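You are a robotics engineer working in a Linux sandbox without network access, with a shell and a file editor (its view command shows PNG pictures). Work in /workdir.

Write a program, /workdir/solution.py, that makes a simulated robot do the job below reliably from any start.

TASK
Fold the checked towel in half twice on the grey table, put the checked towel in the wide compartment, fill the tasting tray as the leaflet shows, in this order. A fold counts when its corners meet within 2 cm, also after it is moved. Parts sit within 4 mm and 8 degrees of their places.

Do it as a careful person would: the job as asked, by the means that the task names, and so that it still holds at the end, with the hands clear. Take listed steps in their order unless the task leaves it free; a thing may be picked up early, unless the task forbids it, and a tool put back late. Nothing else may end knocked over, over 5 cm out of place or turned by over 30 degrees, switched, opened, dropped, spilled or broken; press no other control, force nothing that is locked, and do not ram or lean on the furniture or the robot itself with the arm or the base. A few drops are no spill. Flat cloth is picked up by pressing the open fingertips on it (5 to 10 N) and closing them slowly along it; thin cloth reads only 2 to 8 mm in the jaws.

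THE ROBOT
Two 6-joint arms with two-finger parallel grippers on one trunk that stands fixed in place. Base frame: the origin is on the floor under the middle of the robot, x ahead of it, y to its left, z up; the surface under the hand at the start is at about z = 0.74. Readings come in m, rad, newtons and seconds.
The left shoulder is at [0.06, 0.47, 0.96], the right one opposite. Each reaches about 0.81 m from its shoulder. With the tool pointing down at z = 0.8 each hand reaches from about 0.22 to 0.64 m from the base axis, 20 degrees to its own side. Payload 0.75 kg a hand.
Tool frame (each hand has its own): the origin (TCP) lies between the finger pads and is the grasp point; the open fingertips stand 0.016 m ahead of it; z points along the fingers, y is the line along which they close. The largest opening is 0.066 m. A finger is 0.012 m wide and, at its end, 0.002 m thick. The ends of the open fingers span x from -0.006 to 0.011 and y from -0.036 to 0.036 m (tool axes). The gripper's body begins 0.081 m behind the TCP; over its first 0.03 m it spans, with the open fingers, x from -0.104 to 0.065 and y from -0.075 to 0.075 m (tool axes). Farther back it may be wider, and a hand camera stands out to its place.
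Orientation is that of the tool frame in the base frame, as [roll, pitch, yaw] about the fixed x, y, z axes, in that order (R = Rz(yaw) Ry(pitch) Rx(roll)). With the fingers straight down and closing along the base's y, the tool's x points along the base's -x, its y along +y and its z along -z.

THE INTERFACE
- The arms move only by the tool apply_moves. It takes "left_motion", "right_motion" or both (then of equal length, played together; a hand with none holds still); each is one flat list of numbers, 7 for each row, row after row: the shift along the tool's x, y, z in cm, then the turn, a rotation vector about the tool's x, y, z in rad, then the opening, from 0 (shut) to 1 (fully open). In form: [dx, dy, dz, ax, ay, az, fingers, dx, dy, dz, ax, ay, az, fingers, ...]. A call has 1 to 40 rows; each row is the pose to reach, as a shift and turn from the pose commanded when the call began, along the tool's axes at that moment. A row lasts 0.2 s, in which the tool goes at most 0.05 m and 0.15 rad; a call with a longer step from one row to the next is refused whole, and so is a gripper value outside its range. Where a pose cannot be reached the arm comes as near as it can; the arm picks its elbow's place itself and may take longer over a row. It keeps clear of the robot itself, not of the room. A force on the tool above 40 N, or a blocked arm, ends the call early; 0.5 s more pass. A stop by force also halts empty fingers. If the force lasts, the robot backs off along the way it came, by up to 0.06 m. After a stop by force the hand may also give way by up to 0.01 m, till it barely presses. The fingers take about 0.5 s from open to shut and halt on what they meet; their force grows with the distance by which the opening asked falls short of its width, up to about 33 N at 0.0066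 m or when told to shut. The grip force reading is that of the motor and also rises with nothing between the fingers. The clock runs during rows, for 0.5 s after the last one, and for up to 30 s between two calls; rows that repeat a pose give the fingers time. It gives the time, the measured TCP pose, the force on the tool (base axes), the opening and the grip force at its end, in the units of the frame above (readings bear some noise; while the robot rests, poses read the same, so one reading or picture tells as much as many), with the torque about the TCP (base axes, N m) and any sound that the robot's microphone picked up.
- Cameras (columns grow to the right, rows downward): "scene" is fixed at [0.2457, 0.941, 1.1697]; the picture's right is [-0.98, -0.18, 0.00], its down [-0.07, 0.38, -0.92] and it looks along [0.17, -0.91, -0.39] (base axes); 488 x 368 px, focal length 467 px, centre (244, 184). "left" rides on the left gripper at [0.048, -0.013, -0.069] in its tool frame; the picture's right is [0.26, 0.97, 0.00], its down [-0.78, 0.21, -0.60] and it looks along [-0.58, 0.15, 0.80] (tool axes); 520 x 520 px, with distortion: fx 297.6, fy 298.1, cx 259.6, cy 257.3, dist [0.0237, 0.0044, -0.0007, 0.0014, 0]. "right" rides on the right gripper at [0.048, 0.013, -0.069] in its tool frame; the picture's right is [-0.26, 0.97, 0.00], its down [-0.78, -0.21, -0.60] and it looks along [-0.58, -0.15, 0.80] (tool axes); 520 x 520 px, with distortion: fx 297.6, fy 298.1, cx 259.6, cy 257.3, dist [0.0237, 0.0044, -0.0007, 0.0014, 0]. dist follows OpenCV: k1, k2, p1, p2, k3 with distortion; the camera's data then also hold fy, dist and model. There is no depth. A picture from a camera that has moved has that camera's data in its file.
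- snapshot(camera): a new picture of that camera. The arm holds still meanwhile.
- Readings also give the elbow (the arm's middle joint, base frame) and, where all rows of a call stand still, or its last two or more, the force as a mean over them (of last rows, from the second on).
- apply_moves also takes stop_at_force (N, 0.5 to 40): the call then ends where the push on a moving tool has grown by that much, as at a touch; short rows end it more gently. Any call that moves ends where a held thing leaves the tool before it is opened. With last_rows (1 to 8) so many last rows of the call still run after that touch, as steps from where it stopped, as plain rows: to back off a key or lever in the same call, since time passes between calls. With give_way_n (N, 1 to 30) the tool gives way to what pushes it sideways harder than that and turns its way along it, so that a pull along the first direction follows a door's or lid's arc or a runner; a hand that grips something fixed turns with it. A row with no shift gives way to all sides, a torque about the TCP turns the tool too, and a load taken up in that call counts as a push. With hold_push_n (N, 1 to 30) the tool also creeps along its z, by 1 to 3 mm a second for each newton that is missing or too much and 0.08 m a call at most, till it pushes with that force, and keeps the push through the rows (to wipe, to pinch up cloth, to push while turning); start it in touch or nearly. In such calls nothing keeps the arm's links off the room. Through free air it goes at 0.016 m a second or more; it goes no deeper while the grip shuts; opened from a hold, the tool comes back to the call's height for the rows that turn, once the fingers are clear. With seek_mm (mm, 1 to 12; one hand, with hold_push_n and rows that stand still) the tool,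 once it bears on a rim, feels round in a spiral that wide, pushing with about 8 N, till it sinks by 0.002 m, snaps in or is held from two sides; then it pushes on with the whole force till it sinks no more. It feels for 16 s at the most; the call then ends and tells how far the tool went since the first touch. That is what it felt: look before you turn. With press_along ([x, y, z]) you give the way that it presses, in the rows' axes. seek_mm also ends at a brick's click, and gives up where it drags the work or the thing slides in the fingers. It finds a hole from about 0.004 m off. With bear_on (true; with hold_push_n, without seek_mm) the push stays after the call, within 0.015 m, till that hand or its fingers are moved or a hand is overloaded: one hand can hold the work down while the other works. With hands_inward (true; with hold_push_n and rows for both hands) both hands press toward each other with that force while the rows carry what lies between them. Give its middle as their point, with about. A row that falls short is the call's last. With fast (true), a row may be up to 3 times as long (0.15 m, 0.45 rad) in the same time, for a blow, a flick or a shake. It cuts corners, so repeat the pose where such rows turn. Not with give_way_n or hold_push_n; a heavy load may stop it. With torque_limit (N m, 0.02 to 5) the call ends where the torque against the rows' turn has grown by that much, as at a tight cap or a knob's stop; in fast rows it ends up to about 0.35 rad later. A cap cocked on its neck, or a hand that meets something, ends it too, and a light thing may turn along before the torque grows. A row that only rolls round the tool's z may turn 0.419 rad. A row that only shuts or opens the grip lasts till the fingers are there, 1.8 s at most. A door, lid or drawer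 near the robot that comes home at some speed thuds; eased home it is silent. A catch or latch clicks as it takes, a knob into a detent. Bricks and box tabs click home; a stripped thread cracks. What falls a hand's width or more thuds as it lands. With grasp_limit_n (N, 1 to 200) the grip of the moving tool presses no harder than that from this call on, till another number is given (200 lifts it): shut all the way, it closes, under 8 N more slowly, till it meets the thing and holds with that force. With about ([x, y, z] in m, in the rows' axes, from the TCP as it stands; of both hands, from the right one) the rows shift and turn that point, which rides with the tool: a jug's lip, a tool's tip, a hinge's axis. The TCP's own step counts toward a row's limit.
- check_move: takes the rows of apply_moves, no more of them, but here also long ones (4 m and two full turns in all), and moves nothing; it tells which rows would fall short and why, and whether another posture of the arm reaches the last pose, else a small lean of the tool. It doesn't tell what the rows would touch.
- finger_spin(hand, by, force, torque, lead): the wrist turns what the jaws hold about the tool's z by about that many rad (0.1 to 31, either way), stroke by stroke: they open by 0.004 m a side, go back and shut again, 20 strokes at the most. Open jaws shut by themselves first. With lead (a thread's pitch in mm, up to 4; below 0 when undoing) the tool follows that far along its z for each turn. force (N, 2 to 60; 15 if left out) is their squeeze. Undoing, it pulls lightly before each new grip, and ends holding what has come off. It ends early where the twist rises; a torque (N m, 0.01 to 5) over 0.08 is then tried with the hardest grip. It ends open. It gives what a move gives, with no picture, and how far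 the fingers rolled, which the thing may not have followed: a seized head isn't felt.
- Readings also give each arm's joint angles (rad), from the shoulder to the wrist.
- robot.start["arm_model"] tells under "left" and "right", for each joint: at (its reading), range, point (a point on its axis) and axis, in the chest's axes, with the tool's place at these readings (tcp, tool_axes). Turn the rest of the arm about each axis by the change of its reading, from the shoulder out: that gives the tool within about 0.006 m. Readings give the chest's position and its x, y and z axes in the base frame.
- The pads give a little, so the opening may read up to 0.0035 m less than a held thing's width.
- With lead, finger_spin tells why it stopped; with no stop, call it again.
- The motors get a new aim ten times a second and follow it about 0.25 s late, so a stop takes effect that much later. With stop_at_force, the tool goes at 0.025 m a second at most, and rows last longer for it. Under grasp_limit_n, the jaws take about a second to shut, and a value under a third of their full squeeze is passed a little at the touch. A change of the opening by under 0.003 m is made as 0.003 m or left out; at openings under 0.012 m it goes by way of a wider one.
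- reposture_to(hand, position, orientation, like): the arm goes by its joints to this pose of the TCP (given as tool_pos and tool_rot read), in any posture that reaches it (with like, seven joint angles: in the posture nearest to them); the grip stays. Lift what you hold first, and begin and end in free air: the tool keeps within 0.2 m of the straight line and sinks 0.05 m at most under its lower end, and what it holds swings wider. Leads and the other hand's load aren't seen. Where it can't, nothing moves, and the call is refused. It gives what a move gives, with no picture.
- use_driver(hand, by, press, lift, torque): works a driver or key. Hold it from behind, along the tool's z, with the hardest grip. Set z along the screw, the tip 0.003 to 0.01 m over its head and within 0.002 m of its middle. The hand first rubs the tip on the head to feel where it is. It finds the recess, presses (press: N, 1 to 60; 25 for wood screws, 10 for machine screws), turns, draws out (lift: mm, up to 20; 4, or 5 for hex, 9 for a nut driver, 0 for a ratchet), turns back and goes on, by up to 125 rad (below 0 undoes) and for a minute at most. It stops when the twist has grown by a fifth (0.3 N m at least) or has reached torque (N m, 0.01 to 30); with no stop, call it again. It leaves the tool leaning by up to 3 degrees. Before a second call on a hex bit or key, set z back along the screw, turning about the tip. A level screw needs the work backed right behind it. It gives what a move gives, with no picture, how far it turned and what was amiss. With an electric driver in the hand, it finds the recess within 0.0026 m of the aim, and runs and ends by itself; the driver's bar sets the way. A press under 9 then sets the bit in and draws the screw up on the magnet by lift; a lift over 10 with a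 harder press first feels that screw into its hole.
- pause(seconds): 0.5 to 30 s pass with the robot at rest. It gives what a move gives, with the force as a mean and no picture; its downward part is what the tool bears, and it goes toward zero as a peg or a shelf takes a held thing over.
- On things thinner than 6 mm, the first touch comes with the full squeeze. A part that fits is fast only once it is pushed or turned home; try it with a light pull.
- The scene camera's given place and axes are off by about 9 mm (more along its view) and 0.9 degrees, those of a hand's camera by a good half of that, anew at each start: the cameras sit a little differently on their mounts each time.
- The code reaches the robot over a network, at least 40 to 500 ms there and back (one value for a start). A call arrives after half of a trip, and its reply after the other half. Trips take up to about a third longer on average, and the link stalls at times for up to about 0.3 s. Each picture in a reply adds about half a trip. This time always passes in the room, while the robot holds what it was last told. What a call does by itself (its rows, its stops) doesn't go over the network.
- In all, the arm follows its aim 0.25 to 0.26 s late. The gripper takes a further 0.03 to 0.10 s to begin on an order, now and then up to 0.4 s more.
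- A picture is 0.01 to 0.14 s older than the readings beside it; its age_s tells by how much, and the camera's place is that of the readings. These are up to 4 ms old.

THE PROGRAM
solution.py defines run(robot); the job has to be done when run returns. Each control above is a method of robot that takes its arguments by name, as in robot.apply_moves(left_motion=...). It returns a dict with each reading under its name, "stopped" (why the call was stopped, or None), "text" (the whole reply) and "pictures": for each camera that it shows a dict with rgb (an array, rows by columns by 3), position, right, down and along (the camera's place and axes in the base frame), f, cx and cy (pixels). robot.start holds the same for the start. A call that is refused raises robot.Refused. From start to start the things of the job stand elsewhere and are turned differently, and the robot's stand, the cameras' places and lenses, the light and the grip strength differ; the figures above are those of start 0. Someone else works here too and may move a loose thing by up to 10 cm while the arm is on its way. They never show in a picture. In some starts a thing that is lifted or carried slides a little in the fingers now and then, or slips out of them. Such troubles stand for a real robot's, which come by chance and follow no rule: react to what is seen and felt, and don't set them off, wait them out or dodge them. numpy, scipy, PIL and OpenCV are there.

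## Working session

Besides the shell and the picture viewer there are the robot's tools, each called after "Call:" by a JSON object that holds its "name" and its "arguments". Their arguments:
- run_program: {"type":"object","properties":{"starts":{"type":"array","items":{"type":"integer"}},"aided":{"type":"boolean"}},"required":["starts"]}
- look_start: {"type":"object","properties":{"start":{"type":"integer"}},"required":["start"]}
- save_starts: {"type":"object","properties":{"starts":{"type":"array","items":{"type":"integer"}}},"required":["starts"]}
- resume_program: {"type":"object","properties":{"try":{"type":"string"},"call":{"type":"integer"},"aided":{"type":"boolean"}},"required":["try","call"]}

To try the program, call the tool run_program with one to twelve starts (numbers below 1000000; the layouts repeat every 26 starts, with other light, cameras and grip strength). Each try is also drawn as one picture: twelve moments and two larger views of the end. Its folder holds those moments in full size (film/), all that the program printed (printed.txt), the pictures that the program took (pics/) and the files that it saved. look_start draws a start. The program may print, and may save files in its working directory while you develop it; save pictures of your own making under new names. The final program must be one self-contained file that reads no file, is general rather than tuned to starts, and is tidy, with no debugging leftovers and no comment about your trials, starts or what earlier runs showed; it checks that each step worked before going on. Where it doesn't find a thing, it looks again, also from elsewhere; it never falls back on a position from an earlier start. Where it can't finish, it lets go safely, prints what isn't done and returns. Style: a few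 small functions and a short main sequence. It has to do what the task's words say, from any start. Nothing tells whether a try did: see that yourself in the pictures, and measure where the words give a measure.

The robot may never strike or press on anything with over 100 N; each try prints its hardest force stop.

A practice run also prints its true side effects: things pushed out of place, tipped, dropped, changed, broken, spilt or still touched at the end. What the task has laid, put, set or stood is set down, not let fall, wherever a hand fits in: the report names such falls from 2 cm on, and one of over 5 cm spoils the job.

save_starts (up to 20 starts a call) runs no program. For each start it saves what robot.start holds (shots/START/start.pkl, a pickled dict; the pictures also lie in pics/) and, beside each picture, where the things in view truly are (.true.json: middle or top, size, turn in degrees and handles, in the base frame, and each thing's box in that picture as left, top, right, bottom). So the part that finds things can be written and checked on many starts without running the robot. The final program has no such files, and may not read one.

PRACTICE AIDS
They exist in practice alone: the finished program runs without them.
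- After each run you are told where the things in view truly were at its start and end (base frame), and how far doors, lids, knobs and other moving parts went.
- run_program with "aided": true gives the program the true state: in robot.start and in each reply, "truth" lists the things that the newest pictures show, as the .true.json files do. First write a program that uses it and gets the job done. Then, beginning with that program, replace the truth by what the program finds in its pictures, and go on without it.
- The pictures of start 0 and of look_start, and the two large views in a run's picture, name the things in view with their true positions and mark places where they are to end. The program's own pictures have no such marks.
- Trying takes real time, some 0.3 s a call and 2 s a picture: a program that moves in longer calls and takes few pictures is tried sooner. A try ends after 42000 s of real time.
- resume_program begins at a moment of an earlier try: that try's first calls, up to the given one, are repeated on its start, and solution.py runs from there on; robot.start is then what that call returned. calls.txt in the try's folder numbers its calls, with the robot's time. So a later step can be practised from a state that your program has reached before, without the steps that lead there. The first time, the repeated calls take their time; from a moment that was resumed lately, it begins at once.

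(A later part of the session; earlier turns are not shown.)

```bash
cd /workdir/dev; cat parts/p0*.py parts/p1_arm.py parts/p1b_play.py parts/p2_view.py
```

```text
import cv2
import numpy as np
from scipy import ndimage
from scipy.spatial.transform import Rotation

TABLE = 0.740
JAWS = 0.066                              # largest opening
TIP = np.array([0.0036, 0.0, 0.0159])     # middle of the fingertips, in the tool frame
UP = np.array([0.0, 0.0, 1.0])
JOINTS = [0, 1, 3, 4, 5, 6]               # the readings that belong to real joints
SLACK = np.radians([0.05, 0.48, 0.3, 0.0, 0.12, 0.05])    # how far friction holds each joint behind its command
SAG = np.radians([0, 0.34, 0, 0, 0.05, 0])                  # how far its weight takes it off besides


class Failed(Exception):
    """A step did not work out."""


# ---------------------------------------------------------------- geometry

def norm(v):
    return np.linalg.norm(v, axis=-1)


def unit(v):
    return v / np.maximum(norm(v), 1e-12)[..., None]


def turn(vector):
    return cv2.Rodrigues(np.asarray(vector, float))[0]


def angle_of(rot):
    return Rotation.from_matrix(rot).as_rotvec()


def at(xy, z):
    return np.array([xy[0], xy[1], z])


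def pose(rot, origin, point=(0, 0, 0)):
    """The 4x4 pose with this orientation whose own `point` lies at `origin`."""
    matrix = np.eye(4)
    matrix[:3, :3] = rot
    matrix[:3, 3] = origin - rot @ np.asarray(point, float)
    return matrix


def place(frame, points):
    return np.asarray(points, float) @ frame[:3, :3].T + frame[:3, 3]


def shifted(frame, by):
    return pose(frame[:3, :3], frame[:3, 3] + by)


def nudge(six):
    return pose(turn(six[:3]), six[3:])


def aim(tilt=0.0, heading=0.0, spin=0.0):
    """Fingers down, leaning `tilt` degrees towards `heading`, then spun about their own axis."""
    lean = Rotation.from_euler("ZY", [heading, -tilt], degrees=True).as_matrix()
    return lean @ np.diag([-1.0, 1.0, -1.0]) @ turn(np.radians(spin) * UP)


def between(start, end, count):
    spin = angle_of(start[:3, :3].T @ end[:3, :3])
    return [pose(start[:3, :3] @ turn(spin * t), start[:3, 3] * (1 - t) + end[:3, 3] * t)
            for t in np.arange(1, count + 1) / count]


def distance(one, other):
    """How far two poses are apart, with a turn counted at the end of a 10 cm lever."""
    return max(norm(one[:3, 3] - other[:3, 3]), 0.1 * norm(angle_of(one[:3, :3].T @ other[:3, :3])))


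def flat(points):
    """x and y as complex numbers."""
    return points[..., 0] + 1j * points[..., 1]


def at_height(places, z):
    return np.stack([np.real(places), np.imag(places), np.full(np.shape(places), z)], -1)


def best_fit(residuals, count, rounds):
    """Robust least squares, with residuals in units of their noise and the numbers in units of their spread."""
    numbers = np.zeros(count)
    for k in range(rounds):
        now = residuals(numbers)
        slopes = np.array([residuals(numbers + step) - now for step in 1e-4 * np.eye(count)]).T * 1e4
        weights = 1 / (1 + (now / max(2.0, 30 * 0.4 ** k)) ** 2)
        numbers -= np.linalg.solve(slopes.T @ (slopes * weights[:, None]) + np.eye(count),
                                   slopes.T @ (now * weights) + numbers)
    return numbers, residuals(numbers)


def rows_needed(start, end, step, swing=0.12):
    spin = norm(angle_of(start[:3, :3].T @ end[:3, :3]))
    return int(max(norm(end[:3, 3] - start[:3, 3]) / step, spin / min(swing, 6 * step))) + 1


# ---------------------------------------------------------------- arms

class Arm:
    """One arm. Poses given to it and taken from it are true ones, corrected by its calibration."""

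    def __init__(self, robot, name):
        self.robot, self.name = robot, name
        self.side = 1 if name == "left" else -1
        model, chest = robot.start["arm_model"][name], np.array(robot.start["chest position"])
        self.zero, self.limits = np.array(model["at"])[JOINTS], np.array(model["range"])[JOINTS]
        self.points = np.array(model["point"])[JOINTS] + chest
        self.axes = unit(np.array(model["axis"])[JOINTS])
        self.home = pose(turn(angle_of(np.array(model["tool_axes"]).T)), model["tcp"] + chest)
        self.offsets = np.zeros(6)        # true minus read joint angles
        self.read(robot.start)
        self.mount = np.linalg.inv(self.reading) @ camera_pose(robot.start["pictures"][name])
        self.remount = np.eye(4)          # true camera in the frame of the stated one
        self.grey = 0j                    # the tint that grey has in its camera
        self.opening = 1.0
        self.heading = np.zeros(6)        # the way each joint last went
        self.sync()

    def read(self, reply):
        get = lambda what: reply[f"{self.name}_{what}"]
        self.reading = pose(Rotation.from_euler("xyz", get("tool_rot")).as_matrix(), np.array(get("tool_pos")))
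        self.joints = self.solve(self.reading, np.array(get("joint angles"))[JOINTS])
        self.width, self.squeeze = get("grip_width"), get("gripper_force")
        self.force = np.array(get("contact_force"))

    def sync(self):
        """Take the place where the arm stands as the one that is commanded."""
        self.command, self.goal = self.joints.copy(), self.tool

    def forward(self, joints):
        """Tool pose and Jacobian at these joint angles."""
        frame, axes, points = np.eye(4), [], []
        for axis, point, change in zip(self.axes, self.points, joints - self.zero):
            axes.append(frame[:3, :3] @ axis)
            points.append(place(frame, point))
            frame = frame @ pose(turn(axis * change), point, point)
        frame = frame @ self.home
        return frame, np.vstack([np.cross(axes, frame[:3, 3] - points).T, np.transpose(axes)])

    def solve(self, goal, joints):
        """Joint angles nearest to `joints` that give the pose, or come closest to it."""
        for _ in range(25):
            frame, jacobian = self.forward(joints)
            error = np.r_[goal[:3, 3] - frame[:3, 3], angle_of(goal[:3, :3] @ frame[:3, :3].T)]
            if norm(error) < 2e-5:
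                break
            step = np.linalg.solve(jacobian.T @ jacobian + 1e-5 * np.eye(6), jacobian.T @ error)
            joints = joints + step * min(1.0, 0.4 / max(abs(step).max(), 1e-9))
        return joints

    def reaches(self, goal, margin=0.03):
        """Whether the pose lies within reach, with room left at the joints' ends."""
        wrist = place(goal, [0, 0, -0.2]) - self.points[1]
        if norm(wrist) > 0.601:
            return False
        waist = np.arctan2(wrist[1], wrist[0]) * self.axes[0, 2]
        joints = self.solve(goal, np.array([waist, 0.5, 1.2, 0.0, 1.2, 0.0]))
        if norm(self.forward(joints)[0][:3, 3] - goal[:3, 3]) > 1e-3:
            return False
        joints = joints - self.offsets
        return bool(np.all((joints > self.limits[:, 0] + margin) & (joints < self.limits[:, 1] - margin)))

    def nearest(self, goal):
        """The pose, drawn in towards the shoulder as far as it takes to reach it."""
        inward = unit(at(self.points[1] - goal[:3, 3], 0))
        for by in np.arange(0, 0.3, 0.01):
            if self.reaches(shifted(goal, by * inward)):
                return shifted(goal, by * inward)
        raise Failed(f"the {self.name} arm cannot reach a pose")

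    def correction(self, joints, offsets):
        """What turns a pose read at these joint angles into the true one."""
        return self.forward(joints + offsets)[0] @ np.linalg.inv(self.forward(joints)[0])

    @property
    def tool(self):
        return self.forward(self.joints + self.offsets)[0]

    @property
    def tip(self):
        return place(self.tool, TIP)

    def line(self, *goals, step=0.04):
        """Poses from the last goal along straight lines through these."""
        path = [self.goal]
        for goal in goals:
            path += between(path[-1], goal, rows_needed(path[-1], goal, step))
        return path[1:]

    def commands(self, path):
        """Joint commands for a path: each joint is led by as much as friction holds it back."""
        joints, out = self.joints + self.offsets, []
        for goal in path:
            wanted = self.solve(goal, joints)
            if distance(self.forward(wanted)[0], goal) > 0.002:
                raise Failed(f"the {self.name} arm cannot reach a pose")
            moving = abs(wanted - joints) > 0.0012
            self.heading = np.where(moving, np.sign(wanted - joints), self.heading)
            out.append(wanted - self.offsets - SAG + SLACK * self.heading)
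            joints = wanted
        return np.clip(out, self.limits[:, 0] + 0.002, self.limits[:, 1] - 0.002)

    def rows(self, commands, openings):
        back = np.linalg.inv(self.forward(self.command)[0])
        return as_rows([back @ self.forward(joints)[0] for joints in commands], openings)

    def look(self):
        return View(self.robot.snapshot(camera=self.name)["pictures"][self.name], self)


def as_rows(frames, openings):
    return [round(float(v), 5) for frame, opening in zip(frames, np.clip(openings, 0, 1))
            for v in (*100 * frame[:3, 3], *angle_of(frame[:3, :3]), opening)]


def evened(tables):
    """The arms' tables of joint commands and openings, with rows put in wherever a step is too long."""
    frames = [[arm.forward(row[:6])[0] for row in table] for arm, table in tables.items()]
    parts = np.max([[rows_needed(one, other, 0.043, 0.13) for one, other in zip(f, f[1:])] for f in frames], 0)
    times = np.concatenate([k + np.arange(1, count + 1) / count for k, count in enumerate(parts)])
    return {arm: np.transpose([np.interp(times, range(len(table)), column) for column in table.T])
            for arm, table in tables.items()}


def play(paths, openings=None, free=True, **options):
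    """Move one or both arms along their paths; `openings` gives an arm's opening at the end, or for each row.

    `free` tells that the arms end in free air, where what they lag can be put down to friction alone.
    """
    count, tables = max(len(path) for path in paths.values()), {}
    for arm, path in paths.items():
        wanted = (openings or {}).get(arm, arm.opening)
        grips = np.linspace(arm.opening, wanted, count + 1)[1:] if np.isscalar(wanted) else np.array(wanted)
        commands = arm.commands(path + path[-1:] * (count - len(path)))
        tables[arm] = np.vstack([np.r_[arm.command, arm.opening], np.c_[commands, np.clip(grips, 0, 1)]])
    tables = evened(tables)
    for first in range(0, len(tables[arm]), 40):
        parts = {arm: table[first:first + 40] for arm, table in tables.items()}
        reply = arm.robot.apply_moves(**{f"{arm.name}_motion": arm.rows(part[:, :6], part[:, 6])
                                         for arm, part in parts.items()}, **options)
        for arm, part in parts.items():
            arm.read(reply)
            arm.goal, arm.command, arm.opening = paths[arm][-1], part[-1, :6], float(part[-1, 6])
        if reply["stopped"]:
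            for arm in paths:
                arm.sync()
            return reply
    for arm in paths if free else ():
        arm.command = arm.joints - SAG + SLACK * arm.heading
    return reply


def move(goals, openings=None, step=0.04, within=None, **options):
    """Take the arms to their poses together along straight lines, and correct until they are `within` so much."""
    count = max(rows_needed(arm.goal, goal, step) for arm, goal in goals.items())
    reply = play({arm: between(arm.goal, goal, count) + [goal] for arm, goal in goals.items()}, openings, **options)
    for _ in range(4 if within else 0):
        astray = {arm: [goal] * 2 for arm, goal in goals.items() if distance(arm.tool, goal) > within}
        if reply["stopped"] or not astray:
            break
        reply = play(astray)
    return reply


def rub(openings, paths=None, **options):
    """Rows for arms that bear on something: an opening for each row, and poses that keep the present push."""
    rows = {}
    for arm, grips in openings.items():
        path = (paths or {}).get(arm, [arm.goal])
        frames = [np.linalg.inv(arm.goal) @ path[min(k, len(path) - 1)] for k in range(len(grips))]
        rows[f"{arm.name}_motion"] = as_rows(frames, grips)
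        arm.command = arm.solve(arm.forward(arm.command)[0] @ frames[-1], arm.command)
        arm.goal, arm.opening = arm.goal @ frames[-1], float(np.clip(grips[-1], 0, 1))
    reply = arm.robot.apply_moves(**rows, **options)
    for arm in openings:
        arm.read(reply)
        if reply["stopped"]:
            arm.sync()
    return reply


# ---------------------------------------------------------------- pictures

def camera_pose(picture):
    axes = np.array([picture["right"], picture["down"], picture["along"]], float).T
    return pose(turn(angle_of(axes)), np.array(picture["position"], float))


class View:
    """A picture of a hand's camera, with the true pose of the camera and the tool."""

    def __init__(self, picture, arm):
        self.rgb, self.arm = picture["rgb"], arm
        self.lens = np.array([[picture["f"], 0, picture["cx"]], [0, picture["fy"], picture["cy"]], [0, 0, 1.0]])
        self.distortion = np.array(picture["dist"], float)
        self.joints, self.reading, self.width = arm.joints, arm.reading, arm.width
        self.stated = camera_pose(picture)
        self.logs = cv2.GaussianBlur(np.log(self.rgb.astype(np.float32) + 25), (0, 0), 0.8)
        self.update()

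    def update(self, offsets=None):
        """Work out the true poses from the arm's calibration."""
        arm = self.arm
        self.tool = arm.correction(self.joints, arm.offsets if offsets is None else offsets) @ self.reading
        self.camera = self.tool @ arm.mount @ arm.remount

    def project(self, points, camera=None):
        camera = self.camera if camera is None else camera
        local = (np.asarray(points, float) - camera[:3, 3]) @ camera[:3, :3]
        x, y = (np.clip(local[..., k] / np.maximum(local[..., 2], 1e-3), -3, 3) for k in (0, 1))
        k1, k2, p1, p2, _ = self.distortion
        r2 = x * x + y * y
        radial = 1 + k1 * r2 + k2 * r2 * r2
        bent = np.stack([x * radial + 2 * p1 * x * y + p2 * (r2 + 2 * x * x),
                         y * radial + p1 * (r2 + 2 * y * y) + 2 * p2 * x * y], -1)
        return bent * np.diag(self.lens)[:2] + self.lens[:2, 2]

    def rays(self, pixels):
        flat = cv2.undistortPoints(np.asarray(pixels, float).reshape(-1, 1, 2), self.lens, self.distortion)
        return np.c_[flat[:, 0], np.ones(len(flat))] @ self.camera[:3, :3].T

    def ground(self, pixels, z):
        """Where these pixels lie if they are at height z."""
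        rays, eye = self.rays(pixels), self.camera[:3, 3]
        return eye + rays * ((z - eye[2]) / np.minimum(rays[:, 2], -1e-3))[:, None]

    def clear(self, margin=8):
        """Mask of the pixels that the hand's own fingers leave free."""
        mask = np.zeros(self.rgb.shape[:2], np.uint8)
        for side in (-1, 1):
            shape = FINGER_HULL * [1, side, 1] + [0, side * self.width / 2, 0]
            shape = (shape[:, None] + (shape[None] - shape[:, None]) * np.linspace(0, 1, 5)[:, None, None, None])
            outline = self.project(place(self.tool, shape.reshape(-1, 3)))
            cv2.fillConvexPoly(mask, cv2.convexHull(outline.astype(np.int32)), 1)
        mask[[0, -1]] = mask[:, [0, -1]] = 1
        return cv2.dilate(mask, cv2.getStructuringElement(cv2.MORPH_ELLIPSE, (2 * margin + 1,) * 2)) == 0

    def plan(self, grid, image):
        """`image` as it appears at the 3-D points of `grid`."""
        pixels = self.project(grid).astype(np.float32)
        pixels[(grid - self.camera[:3, 3]) @ self.camera[:3, 2] < 0.02] = -9
        return cv2.remap(image, pixels[..., 0], pixels[..., 1], cv2.INTER_LINEAR)

    def edges(self, pixels, normals, span):
        """For each pixel, how far along its normal the strongest edge nearby lies, and its strength."""
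        along = np.arange(-span - 1, span + 1.01, 0.5)
        across = normals[:, ::-1] * [-1, 1]
        profile = 0
        for aside in (-1.5, 0, 1.5):
            spots = (pixels[:, None] + across[:, None] * aside + normals[:, None] * along[:, None]).astype(np.float32)
            profile += cv2.remap(self.logs, spots[..., 0], spots[..., 1], cv2.INTER_LINEAR,
                                 borderMode=cv2.BORDER_REPLICATE) / 3
        slope = norm(profile[:, 2:] - profile[:, :-2])
        before, here, after, along = slope[:, :-2], slope[:, 1:-1], slope[:, 2:], along[2:-2]
        score = np.where((here >= before) & (here >= after), here, 0) * np.exp(-0.8 * (along / span) ** 2)
        best = np.arange(len(pixels)), score.argmax(1)
        a, b, c = before[best], here[best], after[best]
        return along[best[1]] + np.clip(0.25 * (a - c) / np.minimum(a - 2 * b + c, -1e-6), -0.25, 0.25), score[best]

    def outline(self, points, tangents):
        """Pixels and picture normals of points on 3-D edges."""
        pixels = self.project(points)
        return pixels, unit(self.project(points + 1e-4 * tangents) - pixels)[:, ::-1] * [1, -1]

    def sweep(self, edges, shifts, mask, blur):
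        """How well 3-D edges lie on the picture's edges when they are moved by each of these shifts."""
        tones = cv2.GaussianBlur(self.logs - 0.6 * self.logs.mean(2, keepdims=True), (0, 0), blur)
        grid, normals = edges[0] + shifts[:, None], self.outline(*edges)[1]
        slopes = sum(self.plan(grid, mask[..., None] * cv2.Sobel(tones, -1, 1 - k, k)) * normals[:, k, None] for k in (0, 1))
        return np.sqrt(np.minimum(norm(slopes) * blur / 0.6, 1)).mean(1)

    def fit(self, shape, start, spread, spans, mask=None):
        """Move the numbers of `shape` (giving edge points and tangents) until it lies on the picture's edges.

        `spread` tells how far each number may be off. Gives the numbers and the share of points that fit.
        """
        start, spread = np.array(start, float), np.array(spread, float)
        numbers, share = start.copy(), 0.0
        for span in spans:
            pixels, normals = self.outline(*shape(numbers))
            seen = inside(np.ones(self.rgb.shape[:2], bool) if mask is None else mask, pixels)
            if seen.sum() < 12:
                return numbers, 0.0
            pixels, normals = pixels[seen], normals[seen]
            gaps, strength = self.edges(pixels, normals, span)
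            slopes = np.stack([((self.project(shape(numbers + 1e-3 * step)[0][seen]) - pixels) * normals).sum(1)
                               for step in np.diag(spread)], 1) * 1e3
            change, noise = np.zeros(len(start)), 0.25 * span
            for _ in range(5):
                weights = (strength > 0.02) / (noise ** 2 + (gaps - slopes @ change) ** 2) / 4
                change = np.linalg.solve(slopes.T @ (slopes * weights[:, None]) + np.eye(len(start)),
                                         slopes.T @ (gaps * weights) - (numbers - start) / spread)
            numbers = numbers + change * spread
            share = np.mean((abs(gaps - slopes @ change) < 0.9) & (strength > 0.02))
        return numbers, share


def inside(mask, pixels):
    """Which pixels lie on the mask."""
    cols, rows = np.moveaxis(np.round(pixels).astype(int), -1, 0)
    within = (cols >= 0) & (rows >= 0) & (cols < mask.shape[1]) & (rows < mask.shape[0])
    return within & mask[rows * within, cols * within]


def segment(start, end, count):
    start, end = np.array(start, float), np.array(end, float)
    return start + (end - start) * ((np.arange(count) + 0.5) / count)[:, None], np.tile(unit(end - start), (count, 1))


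def joined(edges):
    return tuple(np.vstack(part) for part in zip(*edges))


def moved(frame, edges):
    return place(frame, edges[0]), edges[1] @ frame[:3, :3].T


def table_grid(low, high, z, cell):
    x, y = np.meshgrid(np.arange(low[0], high[0], cell), np.arange(low[1], high[1], cell), indexing="ij")
    return np.stack([x, y, np.full_like(x, z)], -1)


# ---------------------------------------------------------------- calibration

FINGER_HULL = np.array([[0.0084, 0, 0.016], [-0.0013, 0, 0.016], [0.0084, 0.0025, 0.016], [-0.0213, 0.0052, -0.04],
                        [0.0156, 0.0176, -0.02], [0.021, 0.031, -0.04], [0.021, 0.0052, -0.04],
                        [-0.026, 0.006, -0.06], [0.021, 0.031, -0.06]])
CLOTH = TABLE + 0.002     # height of the flat towel's face
CHECK = 0.05              # spacing of its dark squares


def finger_edges(width):
    """The outline of both fingertips in the tool frame."""
    edges = []
    for side in (-1, 1):
        corner = lambda x, y, z: (x, side * (width / 2 - 0.0002 + y), z)
        edges += [segment(corner(0.0074, 0, 0.0159), corner(-0.0003, 0, 0.0159), 10),
                  segment(corner(-0.00125, 0, 0.0159), corner(-0.0213, 0.0054, -0.04), 20),
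                  segment(corner(0.0084, 0.0023, 0.0159), corner(0.0156, 0.0176, -0.02), 20)]
    return joined(edges)


def calibrate_mount(views):
    """Find how the camera sits on its hand from where the open fingers appear in its pictures."""
    view, arm = views[0], views[0].arm
    own = view.logs
    view.logs = np.mean([v.logs for v in views], 0)
    edges = moved(np.linalg.inv(arm.mount), finger_edges(view.width))
    shape = lambda six: moved(view.camera @ np.linalg.inv(nudge(six)), edges)
    steps = np.arange(-0.016, 0.0161, 0.001)
    shifts = np.stack(np.meshgrid(steps[6:-6], steps[6:-6], steps), -1).reshape(-1, 3)
    pixels, normals = view.project(edges[0] - shifts[:, None], np.eye(4)), view.outline(*shape(np.zeros(6)))[1]
    grey = cv2.GaussianBlur(view.logs.max(2), (0, 0), 1.5)
    sides = [cv2.remap(grey, *np.moveaxis(pixels + way * normals, -1, 0).astype(np.float32), cv2.INTER_LINEAR,
                       borderMode=cv2.BORDER_REPLICATE) for way in (-4, 4)]
    start = np.r_[0, 0, 0, shifts[np.minimum(abs(sides[0] - sides[1]), 0.6).mean(1).argmax()]]
    six, share = view.fit(shape, start, [0.006] * 3 + [0.005] * 3, (8, 6, 4, 3, 3))
    view.logs = own
    if share < 0.6:
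        raise Failed(f"the {arm.name} camera does not show its fingers")
    arm.remount = nudge(six)
    for v in views:
        v.update()


def dark_squares(view, z=CLOTH):
    """Pixels of the towel's dark blue squares, taken to lie at height z."""
    foot, cell = view.camera[:2, 3], 0.001
    reach = min(0.42, 1.7 * (view.camera[2, 3] - z))
    grid = table_grid(foot - reach, foot + reach, z, cell)
    logs, seen = view.plan(grid, view.logs), view.plan(grid, view.clear().astype(np.float32)) > 0.99
    blob = lambda image: cv2.GaussianBlur(image, (0, 0), 3.0)
    ring = lambda image: cv2.GaussianBlur(image, (0, 0), 9.0)
    red, blue = logs[..., 0].copy(), logs[..., 2] - logs[..., 0]
    score, tint = ring(red) - blob(red), blob(blue) - ring(blue)
    peaks = (score == ndimage.maximum_filter(score, 21)) & (score > 0.12) & (tint > 0.05)
    peaks &= ndimage.minimum_filter(seen, 27, mode="constant")
    if peaks.any():
        reddest = ndimage.maximum_filter(cv2.GaussianBlur(-blue, (0, 0), 2.0), 31)
        peaks &= reddest < np.percentile(reddest[peaks], 30) + 0.2
    sharp, spots = cv2.GaussianBlur(blue - red, (0, 0), 1.0), []
    for i, j in np.argwhere(peaks):
        patch = sharp[i - 11:i + 12, j - 11:j + 12]
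        top, rim = np.median(patch[8:15, 8:15]), np.percentile(np.r_[patch[[0, -1]].ravel(), patch[:, [0, -1]].ravel()], 85)
        weight = np.clip((patch - rim) / max(top - rim, 1e-3) * 4 - 1.5, 0, 1)
        if 110 < weight.sum() < 290:
            spots.append(grid[i, j] + np.r_[(np.array(ndimage.center_of_mass(weight)) - 11) * cell, 0])
    return view.project(np.reshape(spots, (-1, 3)))


def number_squares(spots):
    """Row and column of each of these squares in their largest patch (nan for strays); all as complex numbers."""
    gaps = spots[None] - spots[:, None]
    near = abs(abs(gaps) - CHECK) < 0.013
    gaps = gaps * np.exp(-1j * np.angle(np.sum(gaps[near] ** 4)) / 4) / CHECK
    steps = np.round(gaps)
    linked = near & (abs(gaps - steps) < 0.25)
    numbers = np.full(len(spots), np.nan, complex)
    if linked.any():
        queue = [linked.sum(1).argmax()]
        numbers[queue[0]] = 0
        for known in queue:
            for other in np.flatnonzero(linked[known] & np.isnan(numbers)):
                numbers[other] = numbers[known] + steps[known, other]
                queue.append(other)
    return numbers


def means(values, groups):
    return (np.bincount(groups, values.real) + 1j * np.bincount(groups, values.imag)) / np.bincount(groups)


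def sight_squares(views):
    """The views that show a patch of the towel, each with its squares' pixels and numbers."""
    sightings = []
    for view in views:
        pixels = dark_squares(view)
        numbers = number_squares(flat(view.ground(pixels, CLOTH))) if len(pixels) > 5 else np.array([np.nan])
        if np.isfinite(numbers).sum() > 5:
            sightings.append((view, pixels[np.isfinite(numbers)], numbers[np.isfinite(numbers)]))
    return sightings


def calibrate_joints(arms, sightings):
    """Find the joints' offsets that make all pictures agree on the flat towel's squares.

    Gives the squares' rows and columns, their places, and how often each was seen.
    """
    if any(sum(view.arm is arm for view, _, _ in sightings) < 4 for arm in arms):
        raise Failed("too few pictures agree on the towel")
    mounts = [arm.remount for arm in arms]
    which = np.concatenate([np.full(len(pixels), k) for k, (_, pixels, _) in enumerate(sightings)])
    numbers = np.concatenate([numbers for _, _, numbers in sightings])

    def spots(guess):
        for arm, mount, nine in zip(arms, mounts, guess.reshape(-1, 9)):
            tips = place(np.linalg.inv(arm.mount @ mount), TIP)
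            arm.offsets = nine[:6] * np.radians([1, 1, 1, 2, 2, 2])
            arm.remount = mount @ pose(turn(0.005 * nine[6:]), tips, tips)
        for view, _, _ in sightings:
            view.update()
        return np.concatenate([flat(view.ground(pixels, CLOTH)) for view, pixels, _ in sightings])

    def off_grid(places, numbers, groups):
        """How far squares lie off a regular grid that each group may shift; and that grid's step."""
        places, numbers = places - means(places, groups)[groups], numbers - means(numbers, groups)[groups]
        step = CHECK * np.exp(1j * np.angle(np.vdot(numbers, places)))
        return places - step * numbers, step

    def residuals(guess):
        places = spots(guess)
        middles = means(places, square)
        return np.r_[(places - middles[square]) / noise,
                     off_grid(middles, keys, np.zeros(len(keys), int))[0] / 0.005].view(float)

    guess, _ = best_fit(lambda guess: off_grid(spots(guess), numbers, which)[0].view(float) / 0.005, 9 * len(arms), 3)
    noise = np.concatenate([0.0002 + 0.001 * norm(view.ground(pixels, CLOTH) - view.camera[:3, 3])
                            for view, pixels, _ in sightings])
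    places = spots(guess)
    shifts = places / off_grid(places, numbers, which)[1] - numbers
    shifts = means(shifts / noise ** 4, which) / means(1 / noise ** 4, which)
    origin = np.angle(np.exp(2j * np.pi * shifts.view(float).reshape(-1, 2)).sum(0)).view(complex) / (2 * np.pi)
    keys, square = np.unique(numbers + np.round(shifts - origin)[which], return_inverse=True)
    guess, left = best_fit(residuals, 9 * len(arms), 7)
    misfits = [np.median(abs(left.view(complex)[:len(which)][which == k])) for k in range(len(sightings))]
    if max(misfits) < 2.5:
        return keys, means(spots(guess), square), np.bincount(square)
    for arm, mount in zip(arms, mounts):
        arm.remount = mount
    return calibrate_joints(arms, [s for s, misfit in zip(sightings, misfits) if misfit < max(misfits)])cat: 'parts/p0*.py': No such file or directory
```

```bash
cd /workdir/dev; cat parts/p3_towel.py parts/p4_survey.py parts/p5_checks.py parts/p6_parts.py parts/p7_tray.py
```

```text
# ---------------------------------------------------------------- the towel

TOWEL = 0.30 + 0.40j      # its length away from the robot and across; places on it are complex numbers as well


def stripes_at(views, sheet, spots, across):
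    """How much darker the towel is on these spots of its stripes than `across` from them."""
    contrasts = []
    for view in views:
        clear = view.clear()
        trios = [view.project(np.c_[p.real, p.imag, np.full(len(p), CLOTH)])
                 for p in (sheet(spots + way * across) for way in (0, -1, 1))]
        seen = np.all([inside(clear, pixels) for pixels in trios], 0)
        on, one, other = (view.logs[tuple(np.round(pixels[seen]).astype(int).T[::-1])][:, 0] for pixels in trios)
        contrasts += list(np.minimum(one, other) - on)
    return np.median(contrasts) if contrasts else 0.0


def smooth_map(sources, targets, reach=0.07):
    """A smooth function through the plane that takes the sources to the targets."""
    def mapping(spots):
        out = []
        for spot in np.ravel(spots):
            gaps = sources - spot
            weights = 1 / (1 + (abs(gaps) / reach) ** 3)
            basis = np.c_[np.ones(len(gaps)), gaps.real, gaps.imag] * weights[:, None]
            out.append(np.linalg.lstsq(basis, targets * weights, rcond=None)[0][0])
        return np.reshape(out, np.shape(spots))
    return mapping


def map_towel(views, keys, places, counts):
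    """A function from places on the flat towel (0 is its near right corner) to places on the table."""
    size = np.round(TOWEL / CHECK)
    within = lambda first: ((keys - first).real >= 0) & ((keys - first).real < size.real) & \
                           ((keys - first).imag >= 0) & ((keys - first).imag < size.imag)
    first = max((a + 1j * b for a in set(keys.real) for b in set(keys.imag)), key=lambda f: counts[within(f)].sum())
    good = within(first)
    if len(set(keys[good].real)) < size.real or len(set(keys[good].imag)) < size.imag:
        raise Failed("only a part of the towel is to be seen")
    spots = (keys[good] - first) * CHECK
    sheet, margin = smooth_map(spots, places[good]), 0
    for along, across, length, count in ((1, 1j, TOWEL.real, size.imag), (1j, 1, TOWEL.imag, size.real)):
        row = across * CHECK * np.arange(1, count - 1)
        before, after = (stripes_at(views, sheet, row + along * beyond, across * CHECK / 2)
                         for beyond in (-CHECK / 2, length - CHECK / 2))
        margin += along * (0.007 if after > before else CHECK - 0.007)
    return smooth_map(spots + margin, places[good])


def survey_towel(arms):
    """Look at the towel from several sides with both hands, calibrate the arms on it, and map it."""
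    def look_from(tilt, heading, ahead, aside, z):
        spot = lambda arm: at([centre.real + ahead, centre.imag + arm.side * aside], z)
        move({arm: arm.nearest(pose(aim(tilt, -arm.side * heading), spot(arm))) for arm in arms})
        return [arm.look() for arm in arms]

    centre = 0.45 + 0j
    views = look_from(-15, 0, -0.12, 0.14, 1.0)
    spots = np.concatenate([flat(view.ground(dark_squares(view), CLOTH)) for view in views])
    if len(spots) > 10:
        centre = np.clip(np.median(spots.real), 0.36, 0.54) + 1j * np.clip(np.median(spots.imag), -0.05, 0.05)
    for station in ((-10, -25, -0.10, 0.12, 0.91), (25, 30, -0.08, 0.13, 0.90), (-10, 95, 0.03, 0.22, 0.94),
                    (20, 75, -0.04, 0.36, 0.95), (-20, 30, -0.06, 0.15, 0.93)):
        views += look_from(*station)
    for arm in arms:
        calibrate_mount([view for view in views if view.arm is arm])
    squares = calibrate_joints(arms, sight_squares(views))
    for arm in arms:
        arm.goal = arm.tool
    for view in views:
        view.update()
    return map_towel(views, *squares)


CELL = 0.002


def stripe_plan(views, grid):
    """How much darker and bluer than its surroundings each point of the grid looks, and how well it is seen."""
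    total, weight = np.zeros((2, *grid.shape[:2]), np.float32)
    for view in views:
        logs = view.plan(grid, view.logs)
        seen = view.plan(grid, view.clear().astype(np.float32)) > 0.99
        if seen.sum() < 100:
            continue
        black = logs.max(2) < np.percentile(logs.max(2)[seen], 70) - 0.85
        wooden = logs[..., 0] - logs[..., 2] > np.median((logs[..., 0] - logs[..., 2])[seen]) + 0.35
        seen = (seen & ~ndimage.binary_dilation(black | wooden, iterations=2)).astype(np.float32)
        blur = lambda image, by: cv2.GaussianBlur(image * seen, (0, 0), by) / (cv2.GaussianBlur(seen, (0, 0), by) + 1e-4)
        tone = logs[..., 2] - 1.5 * logs[..., 0]
        total += seen * np.clip((blur(tone, 1) - blur(tone, 9)) / 0.15, -1.5, 3)
        weight += seen
    return total / np.maximum(weight, 1), np.minimum(weight, 1)


def find_checks(views, corner, way, span, margin, z, reach=0.03, turns=8, plane=np.eye(4)):
    """Find a flat piece of the towel's pattern near where its `corner` and its direction `way` are expected.

    The piece covers the places corner + way * (a + 1j * b) between the two complex numbers of `span`; a dark square
    lies at a + 1j * b = `margin`. Gives corner, way, and the share of the piece that is seen and fits.
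    """
    middle = (span[0] + span[1]) / 2
    half = int(abs(span[1] - middle) / CELL) + 2
    more = int(reach / CELL)
    steps = CELL * np.arange(-half - more, half + more + 1)
    offsets = steps[:, None] + 1j * steps[None]
    places = corner + way * middle + offsets
    stripes, seen = stripe_plan(views, place(plane, np.stack([places.real, places.imag, 0 * places.real + z], -1)))
    stripe = lambda t: np.clip((0.007 - abs((t + CHECK / 2) % CHECK - CHECK / 2)) / 0.005 + 0.5, 0, 1)
    best = (-np.inf,)
    for turned in way * np.exp(1j * np.radians(np.arange(-turns, turns + 0.1, 1.0))):
        own = offsets[more:-more, more:-more] / turned
        within = (abs(own.real) < abs((span[1] - middle).real)) & (abs(own.imag) < abs((span[1] - middle).imag))
        one, other = stripe((own + middle - margin).real), stripe((own + middle - margin).imag)
        model = (within * (one + other + one * other - 0.64)).astype(np.float32)
        score = cv2.matchTemplate(stripes, model, cv2.TM_CCORR) - 0.3 * cv2.matchTemplate(seen, model ** 2, cv2.TM_CCORR)
        i, j = np.unravel_index(score.argmax(), score.shape)
        found = places[i + half, j + half] - turned * middle, turned, score[i, j] / (0.7 * (model ** 2).sum())
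        best = max(best, (score[i, j], found), key=lambda pair: pair[0])
    return best[1]


# ---------------------------------------------------------------- finding the parts

FULL, FRONT, BACK = (0, np.pi), (0, 1.2), (np.pi, 1.7)      # middle and half width of an arc, seen from the camera


class Part:
    """A round thing, made of upright cylinders (radius, from, to) and showing arcs (radius, height, which)."""

    def __init__(self, name, colour, cylinders, arcs, grip=None, sides=None):
        self.name, self.colour, self.cylinders, self.arcs = name, colour, np.array(cylinders), arcs
        self.sides = cylinders if sides is None else sides
        self.body = self.cylinders[self.cylinders[:, 0] > 0.01]
        self.grip = grip          # height and width at which the fingers take it

    def edges(self, frame, eye):
        """Its edges as they appear from `eye`, with its foot at `frame`."""
        x, y, _ = place(np.linalg.inv(frame), eye)
        facing, edges = np.arctan2(y, x), []
        for radius, z, (middle, half) in self.arcs:
            edges.append(circle([0, 0, z], radius, facing + middle, half))
        for radius, low, high in self.sides:
            for angle in facing + np.arccos(min(radius / np.hypot(x, y), 0.9)) * np.array([-1, 1]):
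                side = radius * np.cos(angle), radius * np.sin(angle)
                edges.append(segment(at(side, low + 0.003), at(side, high - 0.003), int((high - low) / 0.004)))
        return moved(frame, joined(edges))

    def cover(self, view, frame):
        """Mask of the pixels that it hides."""
        mask = np.zeros(view.rgb.shape[:2], np.uint8)
        for radius, low, high in self.cylinders:
            points = place(frame, np.vstack([circle([0, 0, z], radius + 0.002)[0] for z in (low - 0.002, high + 0.002)]))
            if np.all((points - view.camera[:3, 3]) @ view.camera[:3, 2] > 0.01):
                cv2.fillConvexPoly(mask, cv2.convexHull(view.project(points).astype(np.int32)), 1)
        return mask > 0


def circle(centre, radius, middle=0.0, half=np.pi):
    count = int(half * (4 + 300 * radius))
    angles = middle + half * ((np.arange(count) + 0.5) * 2 / count - 1)
    cos, sin = np.cos(angles), np.sin(angles)
    return centre + radius * np.c_[cos, sin, 0 * cos], np.c_[-sin, cos, 0 * cos]


def jar(name, colour):
    return Part(name, colour, [(0.0218, 0, 0.05)], [(0.0209, 0.0503, FULL), (0.0212, 0.001, FRONT)], (0.037, 0.044),
                sides=[(0.0218, 0, 0.038)])


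# colours: hue in degrees, its spread, least and greatest strength
GREEN, WOOD = (160, 38, 0.075, 9), (62, 8, 0.24, 0.62)
POT = Part("pot", GREEN, [(0.0287, 0, 0.06)], [(0.0261, 0.06, FULL), (0.0285, 0.06, BACK), (0.0285, 0.001, FRONT)],
           (0.044, 0.058))
LID = Part("lid", GREEN, [(0.029, 0.005, 0.008), (0.02, 0.008, 0.014), (0.013, 0.014, 0.026)],
           [(0.029, 0.007, (0, 2.4)), (0.013, 0.0255, FULL), (0.0076, 0.0255, FULL), (0.013, 0.0175, FRONT)],
           (0.03, 0.026), sides=[])
DIPPER = Part("dipper", WOOD, [(0.0105, 0, 0.03), (0.0043, 0.03, 0.088), (0.0058, 0.092, 0.115)],
              [(0.0045, 0.1145, BACK)], (0.06, 0.009), sides=[(0.0043, 0.033, 0.085), (0.0058, 0.093, 0.114)])
STAND = Part("dipper's stand", WOOD, [(0.024, 0, 0.005), (0.016, 0.005, 0.03), (0.005, 0.04, 0.12)],
             [(0.024, 0.0038, (0, 2.0)), (0.016, 0.0305, (0, 2.4))], sides=[(0.0043, 0.039, 0.091), (0.0058, 0.099, 0.12)])
JARS = [jar("pale jar", (77, 8, 0.3, 9)), jar("amber jar", (53, 9, 0.48, 9)), jar("dark jar", (38, 13, 0.11, 0.58))]
SURE = 0.45               # least score of an outline that counts as found


def tint(logs):
    """Red against green and yellow against blue, as complex numbers."""
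    return logs @ np.array([1 + 0.5j, -1 + 0.5j, -1j], np.complex64)


def balance_white(arm, views):
    grid = table_grid((0.3, -0.2), (0.75, 0.5), TABLE, 0.01)
    arm.grey = complex(*np.median(np.vstack([
        tint(view.plan(grid, view.logs))[inside(view.clear(), view.project(grid))].view(np.float32).reshape(-1, 2)
        for view in views if view.arm is arm]), 0))


def coloured(view, colour):
    """How well each pixel matches a colour, from 0 to 1."""
    hue, spread, least, most = colour
    tints = (tint(view.logs) - view.arm.grey) * np.exp(-1j * np.radians(hue))
    ramp = lambda ratio: np.clip(3 * ratio - 2, 0, 1)
    return (ramp(abs(tints) / least) * ramp(most / (abs(tints) + 1e-3))
            / (1 + (np.angle(tints, deg=True) / spread) ** 4)).astype(np.float32)


def outline_scores(views, part, feet):
    """How well the part's colour fills its outline, and only that, if it stands on each of these places."""
    images = [np.dstack([coloured(view, part.colour), np.ones(view.rgb.shape[:2], np.float32)]) * view.clear(3)[..., None]
              for view in views]
    radii, heights = np.repeat(part.body[:, 0], 2), part.body[:, 1:].ravel()
    likely = sum(view.plan(at_height(feet[:, None], TABLE + heights.mean()) + [[0.008, 0, 0], [-0.008, 0, 0]], image)
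                 for view, image in zip(views, images))[..., 0].max(1) > 0.3
    scores, ways, total = np.zeros(len(feet)), np.exp(2j * np.pi * np.arange(14) / 14), 0
    for view, image in zip(views, images) if likely.any() else ():
        eye = view.camera[:3, 3]
        scales = (eye[2] - TABLE) / (eye[2] - TABLE - heights)
        centres = flat(eye) + (feet[likely, None] - flat(eye)) * scales
        outermost = ((centres[..., None] / ways).real + (radii * scales)[:, None]).argmax(1)
        rim = np.take_along_axis(centres, outermost, 1) + (radii * scales)[outermost] * ways
        middle = rim.mean(1, keepdims=True)
        grid = at_height(np.hstack([middle + size * (rim - middle) for size in (0.5, 0.85, 1.2)]), TABLE)
        total = total + view.plan(grid, image).reshape(len(grid), 3, -1, 2).mean(2)
        scores[likely] = (total[..., 0] / (total[..., 1] + 0.15)) @ [0.4, 0.6, -0.9]
    return scores


def locate(views, parts, low, high):
    """Those of the parts that the pictures show standing on this stretch of the table, with their poses."""
    feet = flat(table_grid(low, high, TABLE, 0.005)).ravel()
    scores, found = {part: outline_scores(views, part, feet) for part in parts}, {}
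    while scores:
        part = max(scores, key=lambda p: scores[p].max())
        own = scores.pop(part)
        if own.max() > SURE:
            found[part] = pose(np.eye(3), at_height(feet[own.argmax()], TABLE))
            scores = {other: score * (abs(feet - feet[own.argmax()]) > 0.04) for other, score in scores.items()}
    return found


def fit_part(view, part, frame, reach, lean=0.0, rise=0.0015, mask=None):
    """The part's pose from its edges, within `reach` and `rise` of `frame`; and the share of them that fit."""
    mask, eye = view.clear(3) if mask is None else mask, view.camera[:3, 3]
    cell = norm(frame[:3, 3] - eye) / 150
    steps = lambda span: cell * np.arange(-int(max(span, 0) / cell), int(max(span, 0) / cell) + 1)
    shifts = np.stack(np.meshgrid(steps(reach), steps(reach), steps(2 * rise - 0.003)), -1).reshape(-1, 3)
    start = shifts[view.sweep(part.edges(frame, eye), shifts, mask, 1.5).argmax()]
    pivot = [0, 0, part.cylinders[-1, 2] / 2]
    posed = lambda five: pose(turn([*five[3:], 0]) @ frame[:3, :3], place(frame, pivot) + five[:3], pivot)
    five, share = view.fit(lambda five: part.edges(posed(five), eye), np.r_[start, 0, 0],
                           [0.003, 0.003, rise] + [lean + 1e-4] * 2, (6, 4, 3, 2), mask)
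    return posed(five), share


# ---------------------------------------------------------------- finding the tray

# The tray's frame lies on the table under its middle, with the row of holes along x on its left.
BLOCK, FLOOR, ROW = 0.022, 0.008, 0.1001     # heights of the block with the holes and of their floor; y of the row
HOLES = [(0.1058, 0.0301), (0.0408, 0.0233), (-0.0252, 0.0233), (-0.0911, 0.0233)]      # x and radius
LABELS = [0.008, -0.0582, -0.1243]           # x of the label before each jar's hole


def rectangle(low, high, z):
    corners = [at(corner, z) for corner in (low, (high[0], low[1]), high, (low[0], high[1]))]
    return [segment(one, other, int(norm(other - one) / 0.007)) for one, other in zip(corners, np.roll(corners, 1, 0))]


def tray_edges():
    edges = [circle([x, ROW, BLOCK], radius) for x, radius in HOLES] + rectangle((-0.145, 0.058), (0.145, 0.148), BLOCK)
    for x in LABELS:
        edges += rectangle((x - 0.0075, ROW - 0.0371), (x + 0.0075, ROW + 0.0371), BLOCK)
    return joined(edges)


def fit_tray(view, tray, reach, mask=None, spread=0.003):
    """The tray's pose from the edges of its block, within `reach` of the one given; and the share that fit."""
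    mask, edges = view.clear(3) if mask is None else mask, tray_edges()
    shifts = table_grid((-reach, -reach), (reach + 1e-4, reach + 1e-4), 0, 0.001).reshape(-1, 3)
    start = shifts[view.sweep(moved(tray, edges), shifts, mask, 2.0).argmax()]
    pivot = np.array([np.clip(place(np.linalg.inv(tray), view.tool[:3, 3])[0], -0.1, 0.1), ROW, BLOCK])
    posed = lambda six: pose(turn(six[:3]) @ tray[:3, :3], place(tray, pivot) + six[3:], pivot)
    six, share = view.fit(lambda six: moved(posed(six), edges), np.r_[0, 0, 0, start],
                          [spread, spread, 5 * spread, 0.003, 0.003, 0.002], (8, 6, 4, 3, 2), mask)
    return posed(six), share


def find_tray(views):
    """Search the table's right side for the tray."""
    wood = lambda view: coloured(view, (60, 22, 0.2, 9))
    grid = table_grid((0.1, -0.65), (0.85, 0.0), TABLE + BLOCK, 0.005)
    seen = [view.plan(grid, np.dstack([wood(view), np.ones_like(wood(view))]) * view.clear()[..., None]) for view in views]
    vote = (2 * sum(seen)[..., 0] - sum(seen)[..., 1]) / (sum(seen)[..., 1] + 0.1)
    best = (-np.inf,)
    for yaw in np.radians(np.arange(-15, 16, 1.5)):
        own = table_grid((-0.18, -0.18), (0.181, 0.181), 0, 0.005) @ turn(yaw * UP)
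        beyond = np.maximum(abs(own[..., 0]) - 0.145, own[..., 1] - 0.148)
        model = np.where(beyond < 0, 1.0, -1.0) * (own[..., 1] > 0.06) * (beyond < 0.025)
        score = cv2.filter2D(vote, -1, model, borderType=cv2.BORDER_CONSTANT)
        best = max(best, (score.max(), pose(turn(yaw * UP), at(grid.reshape(-1, 3)[score.argmax()], TABLE))),
                   key=lambda pair: pair[0])
    row = place(best[1], tray_edges()[0])
    shown = sorted(views, key=lambda view: -inside(view.clear(), view.project(row)).mean() / norm(view.camera[:3, 3] - row.mean(0)))
    tray, share = max((fit_tray(view, best[1], 0.012, spread=0.008) for view in shown[:3]), key=lambda pair: pair[1])
    if share < 0.55:
        raise Failed("the tray is not to be seen")
    return levelled(tray, [0, ROW, BLOCK])


def levelled(frame, point):
    """The pose set level on the table, with its `point` staying over the same place."""
    yaw = np.arctan2(frame[1, 0], frame[0, 0])
    return pose(turn(yaw * UP), at(place(frame, point), TABLE + point[2]), point)
```

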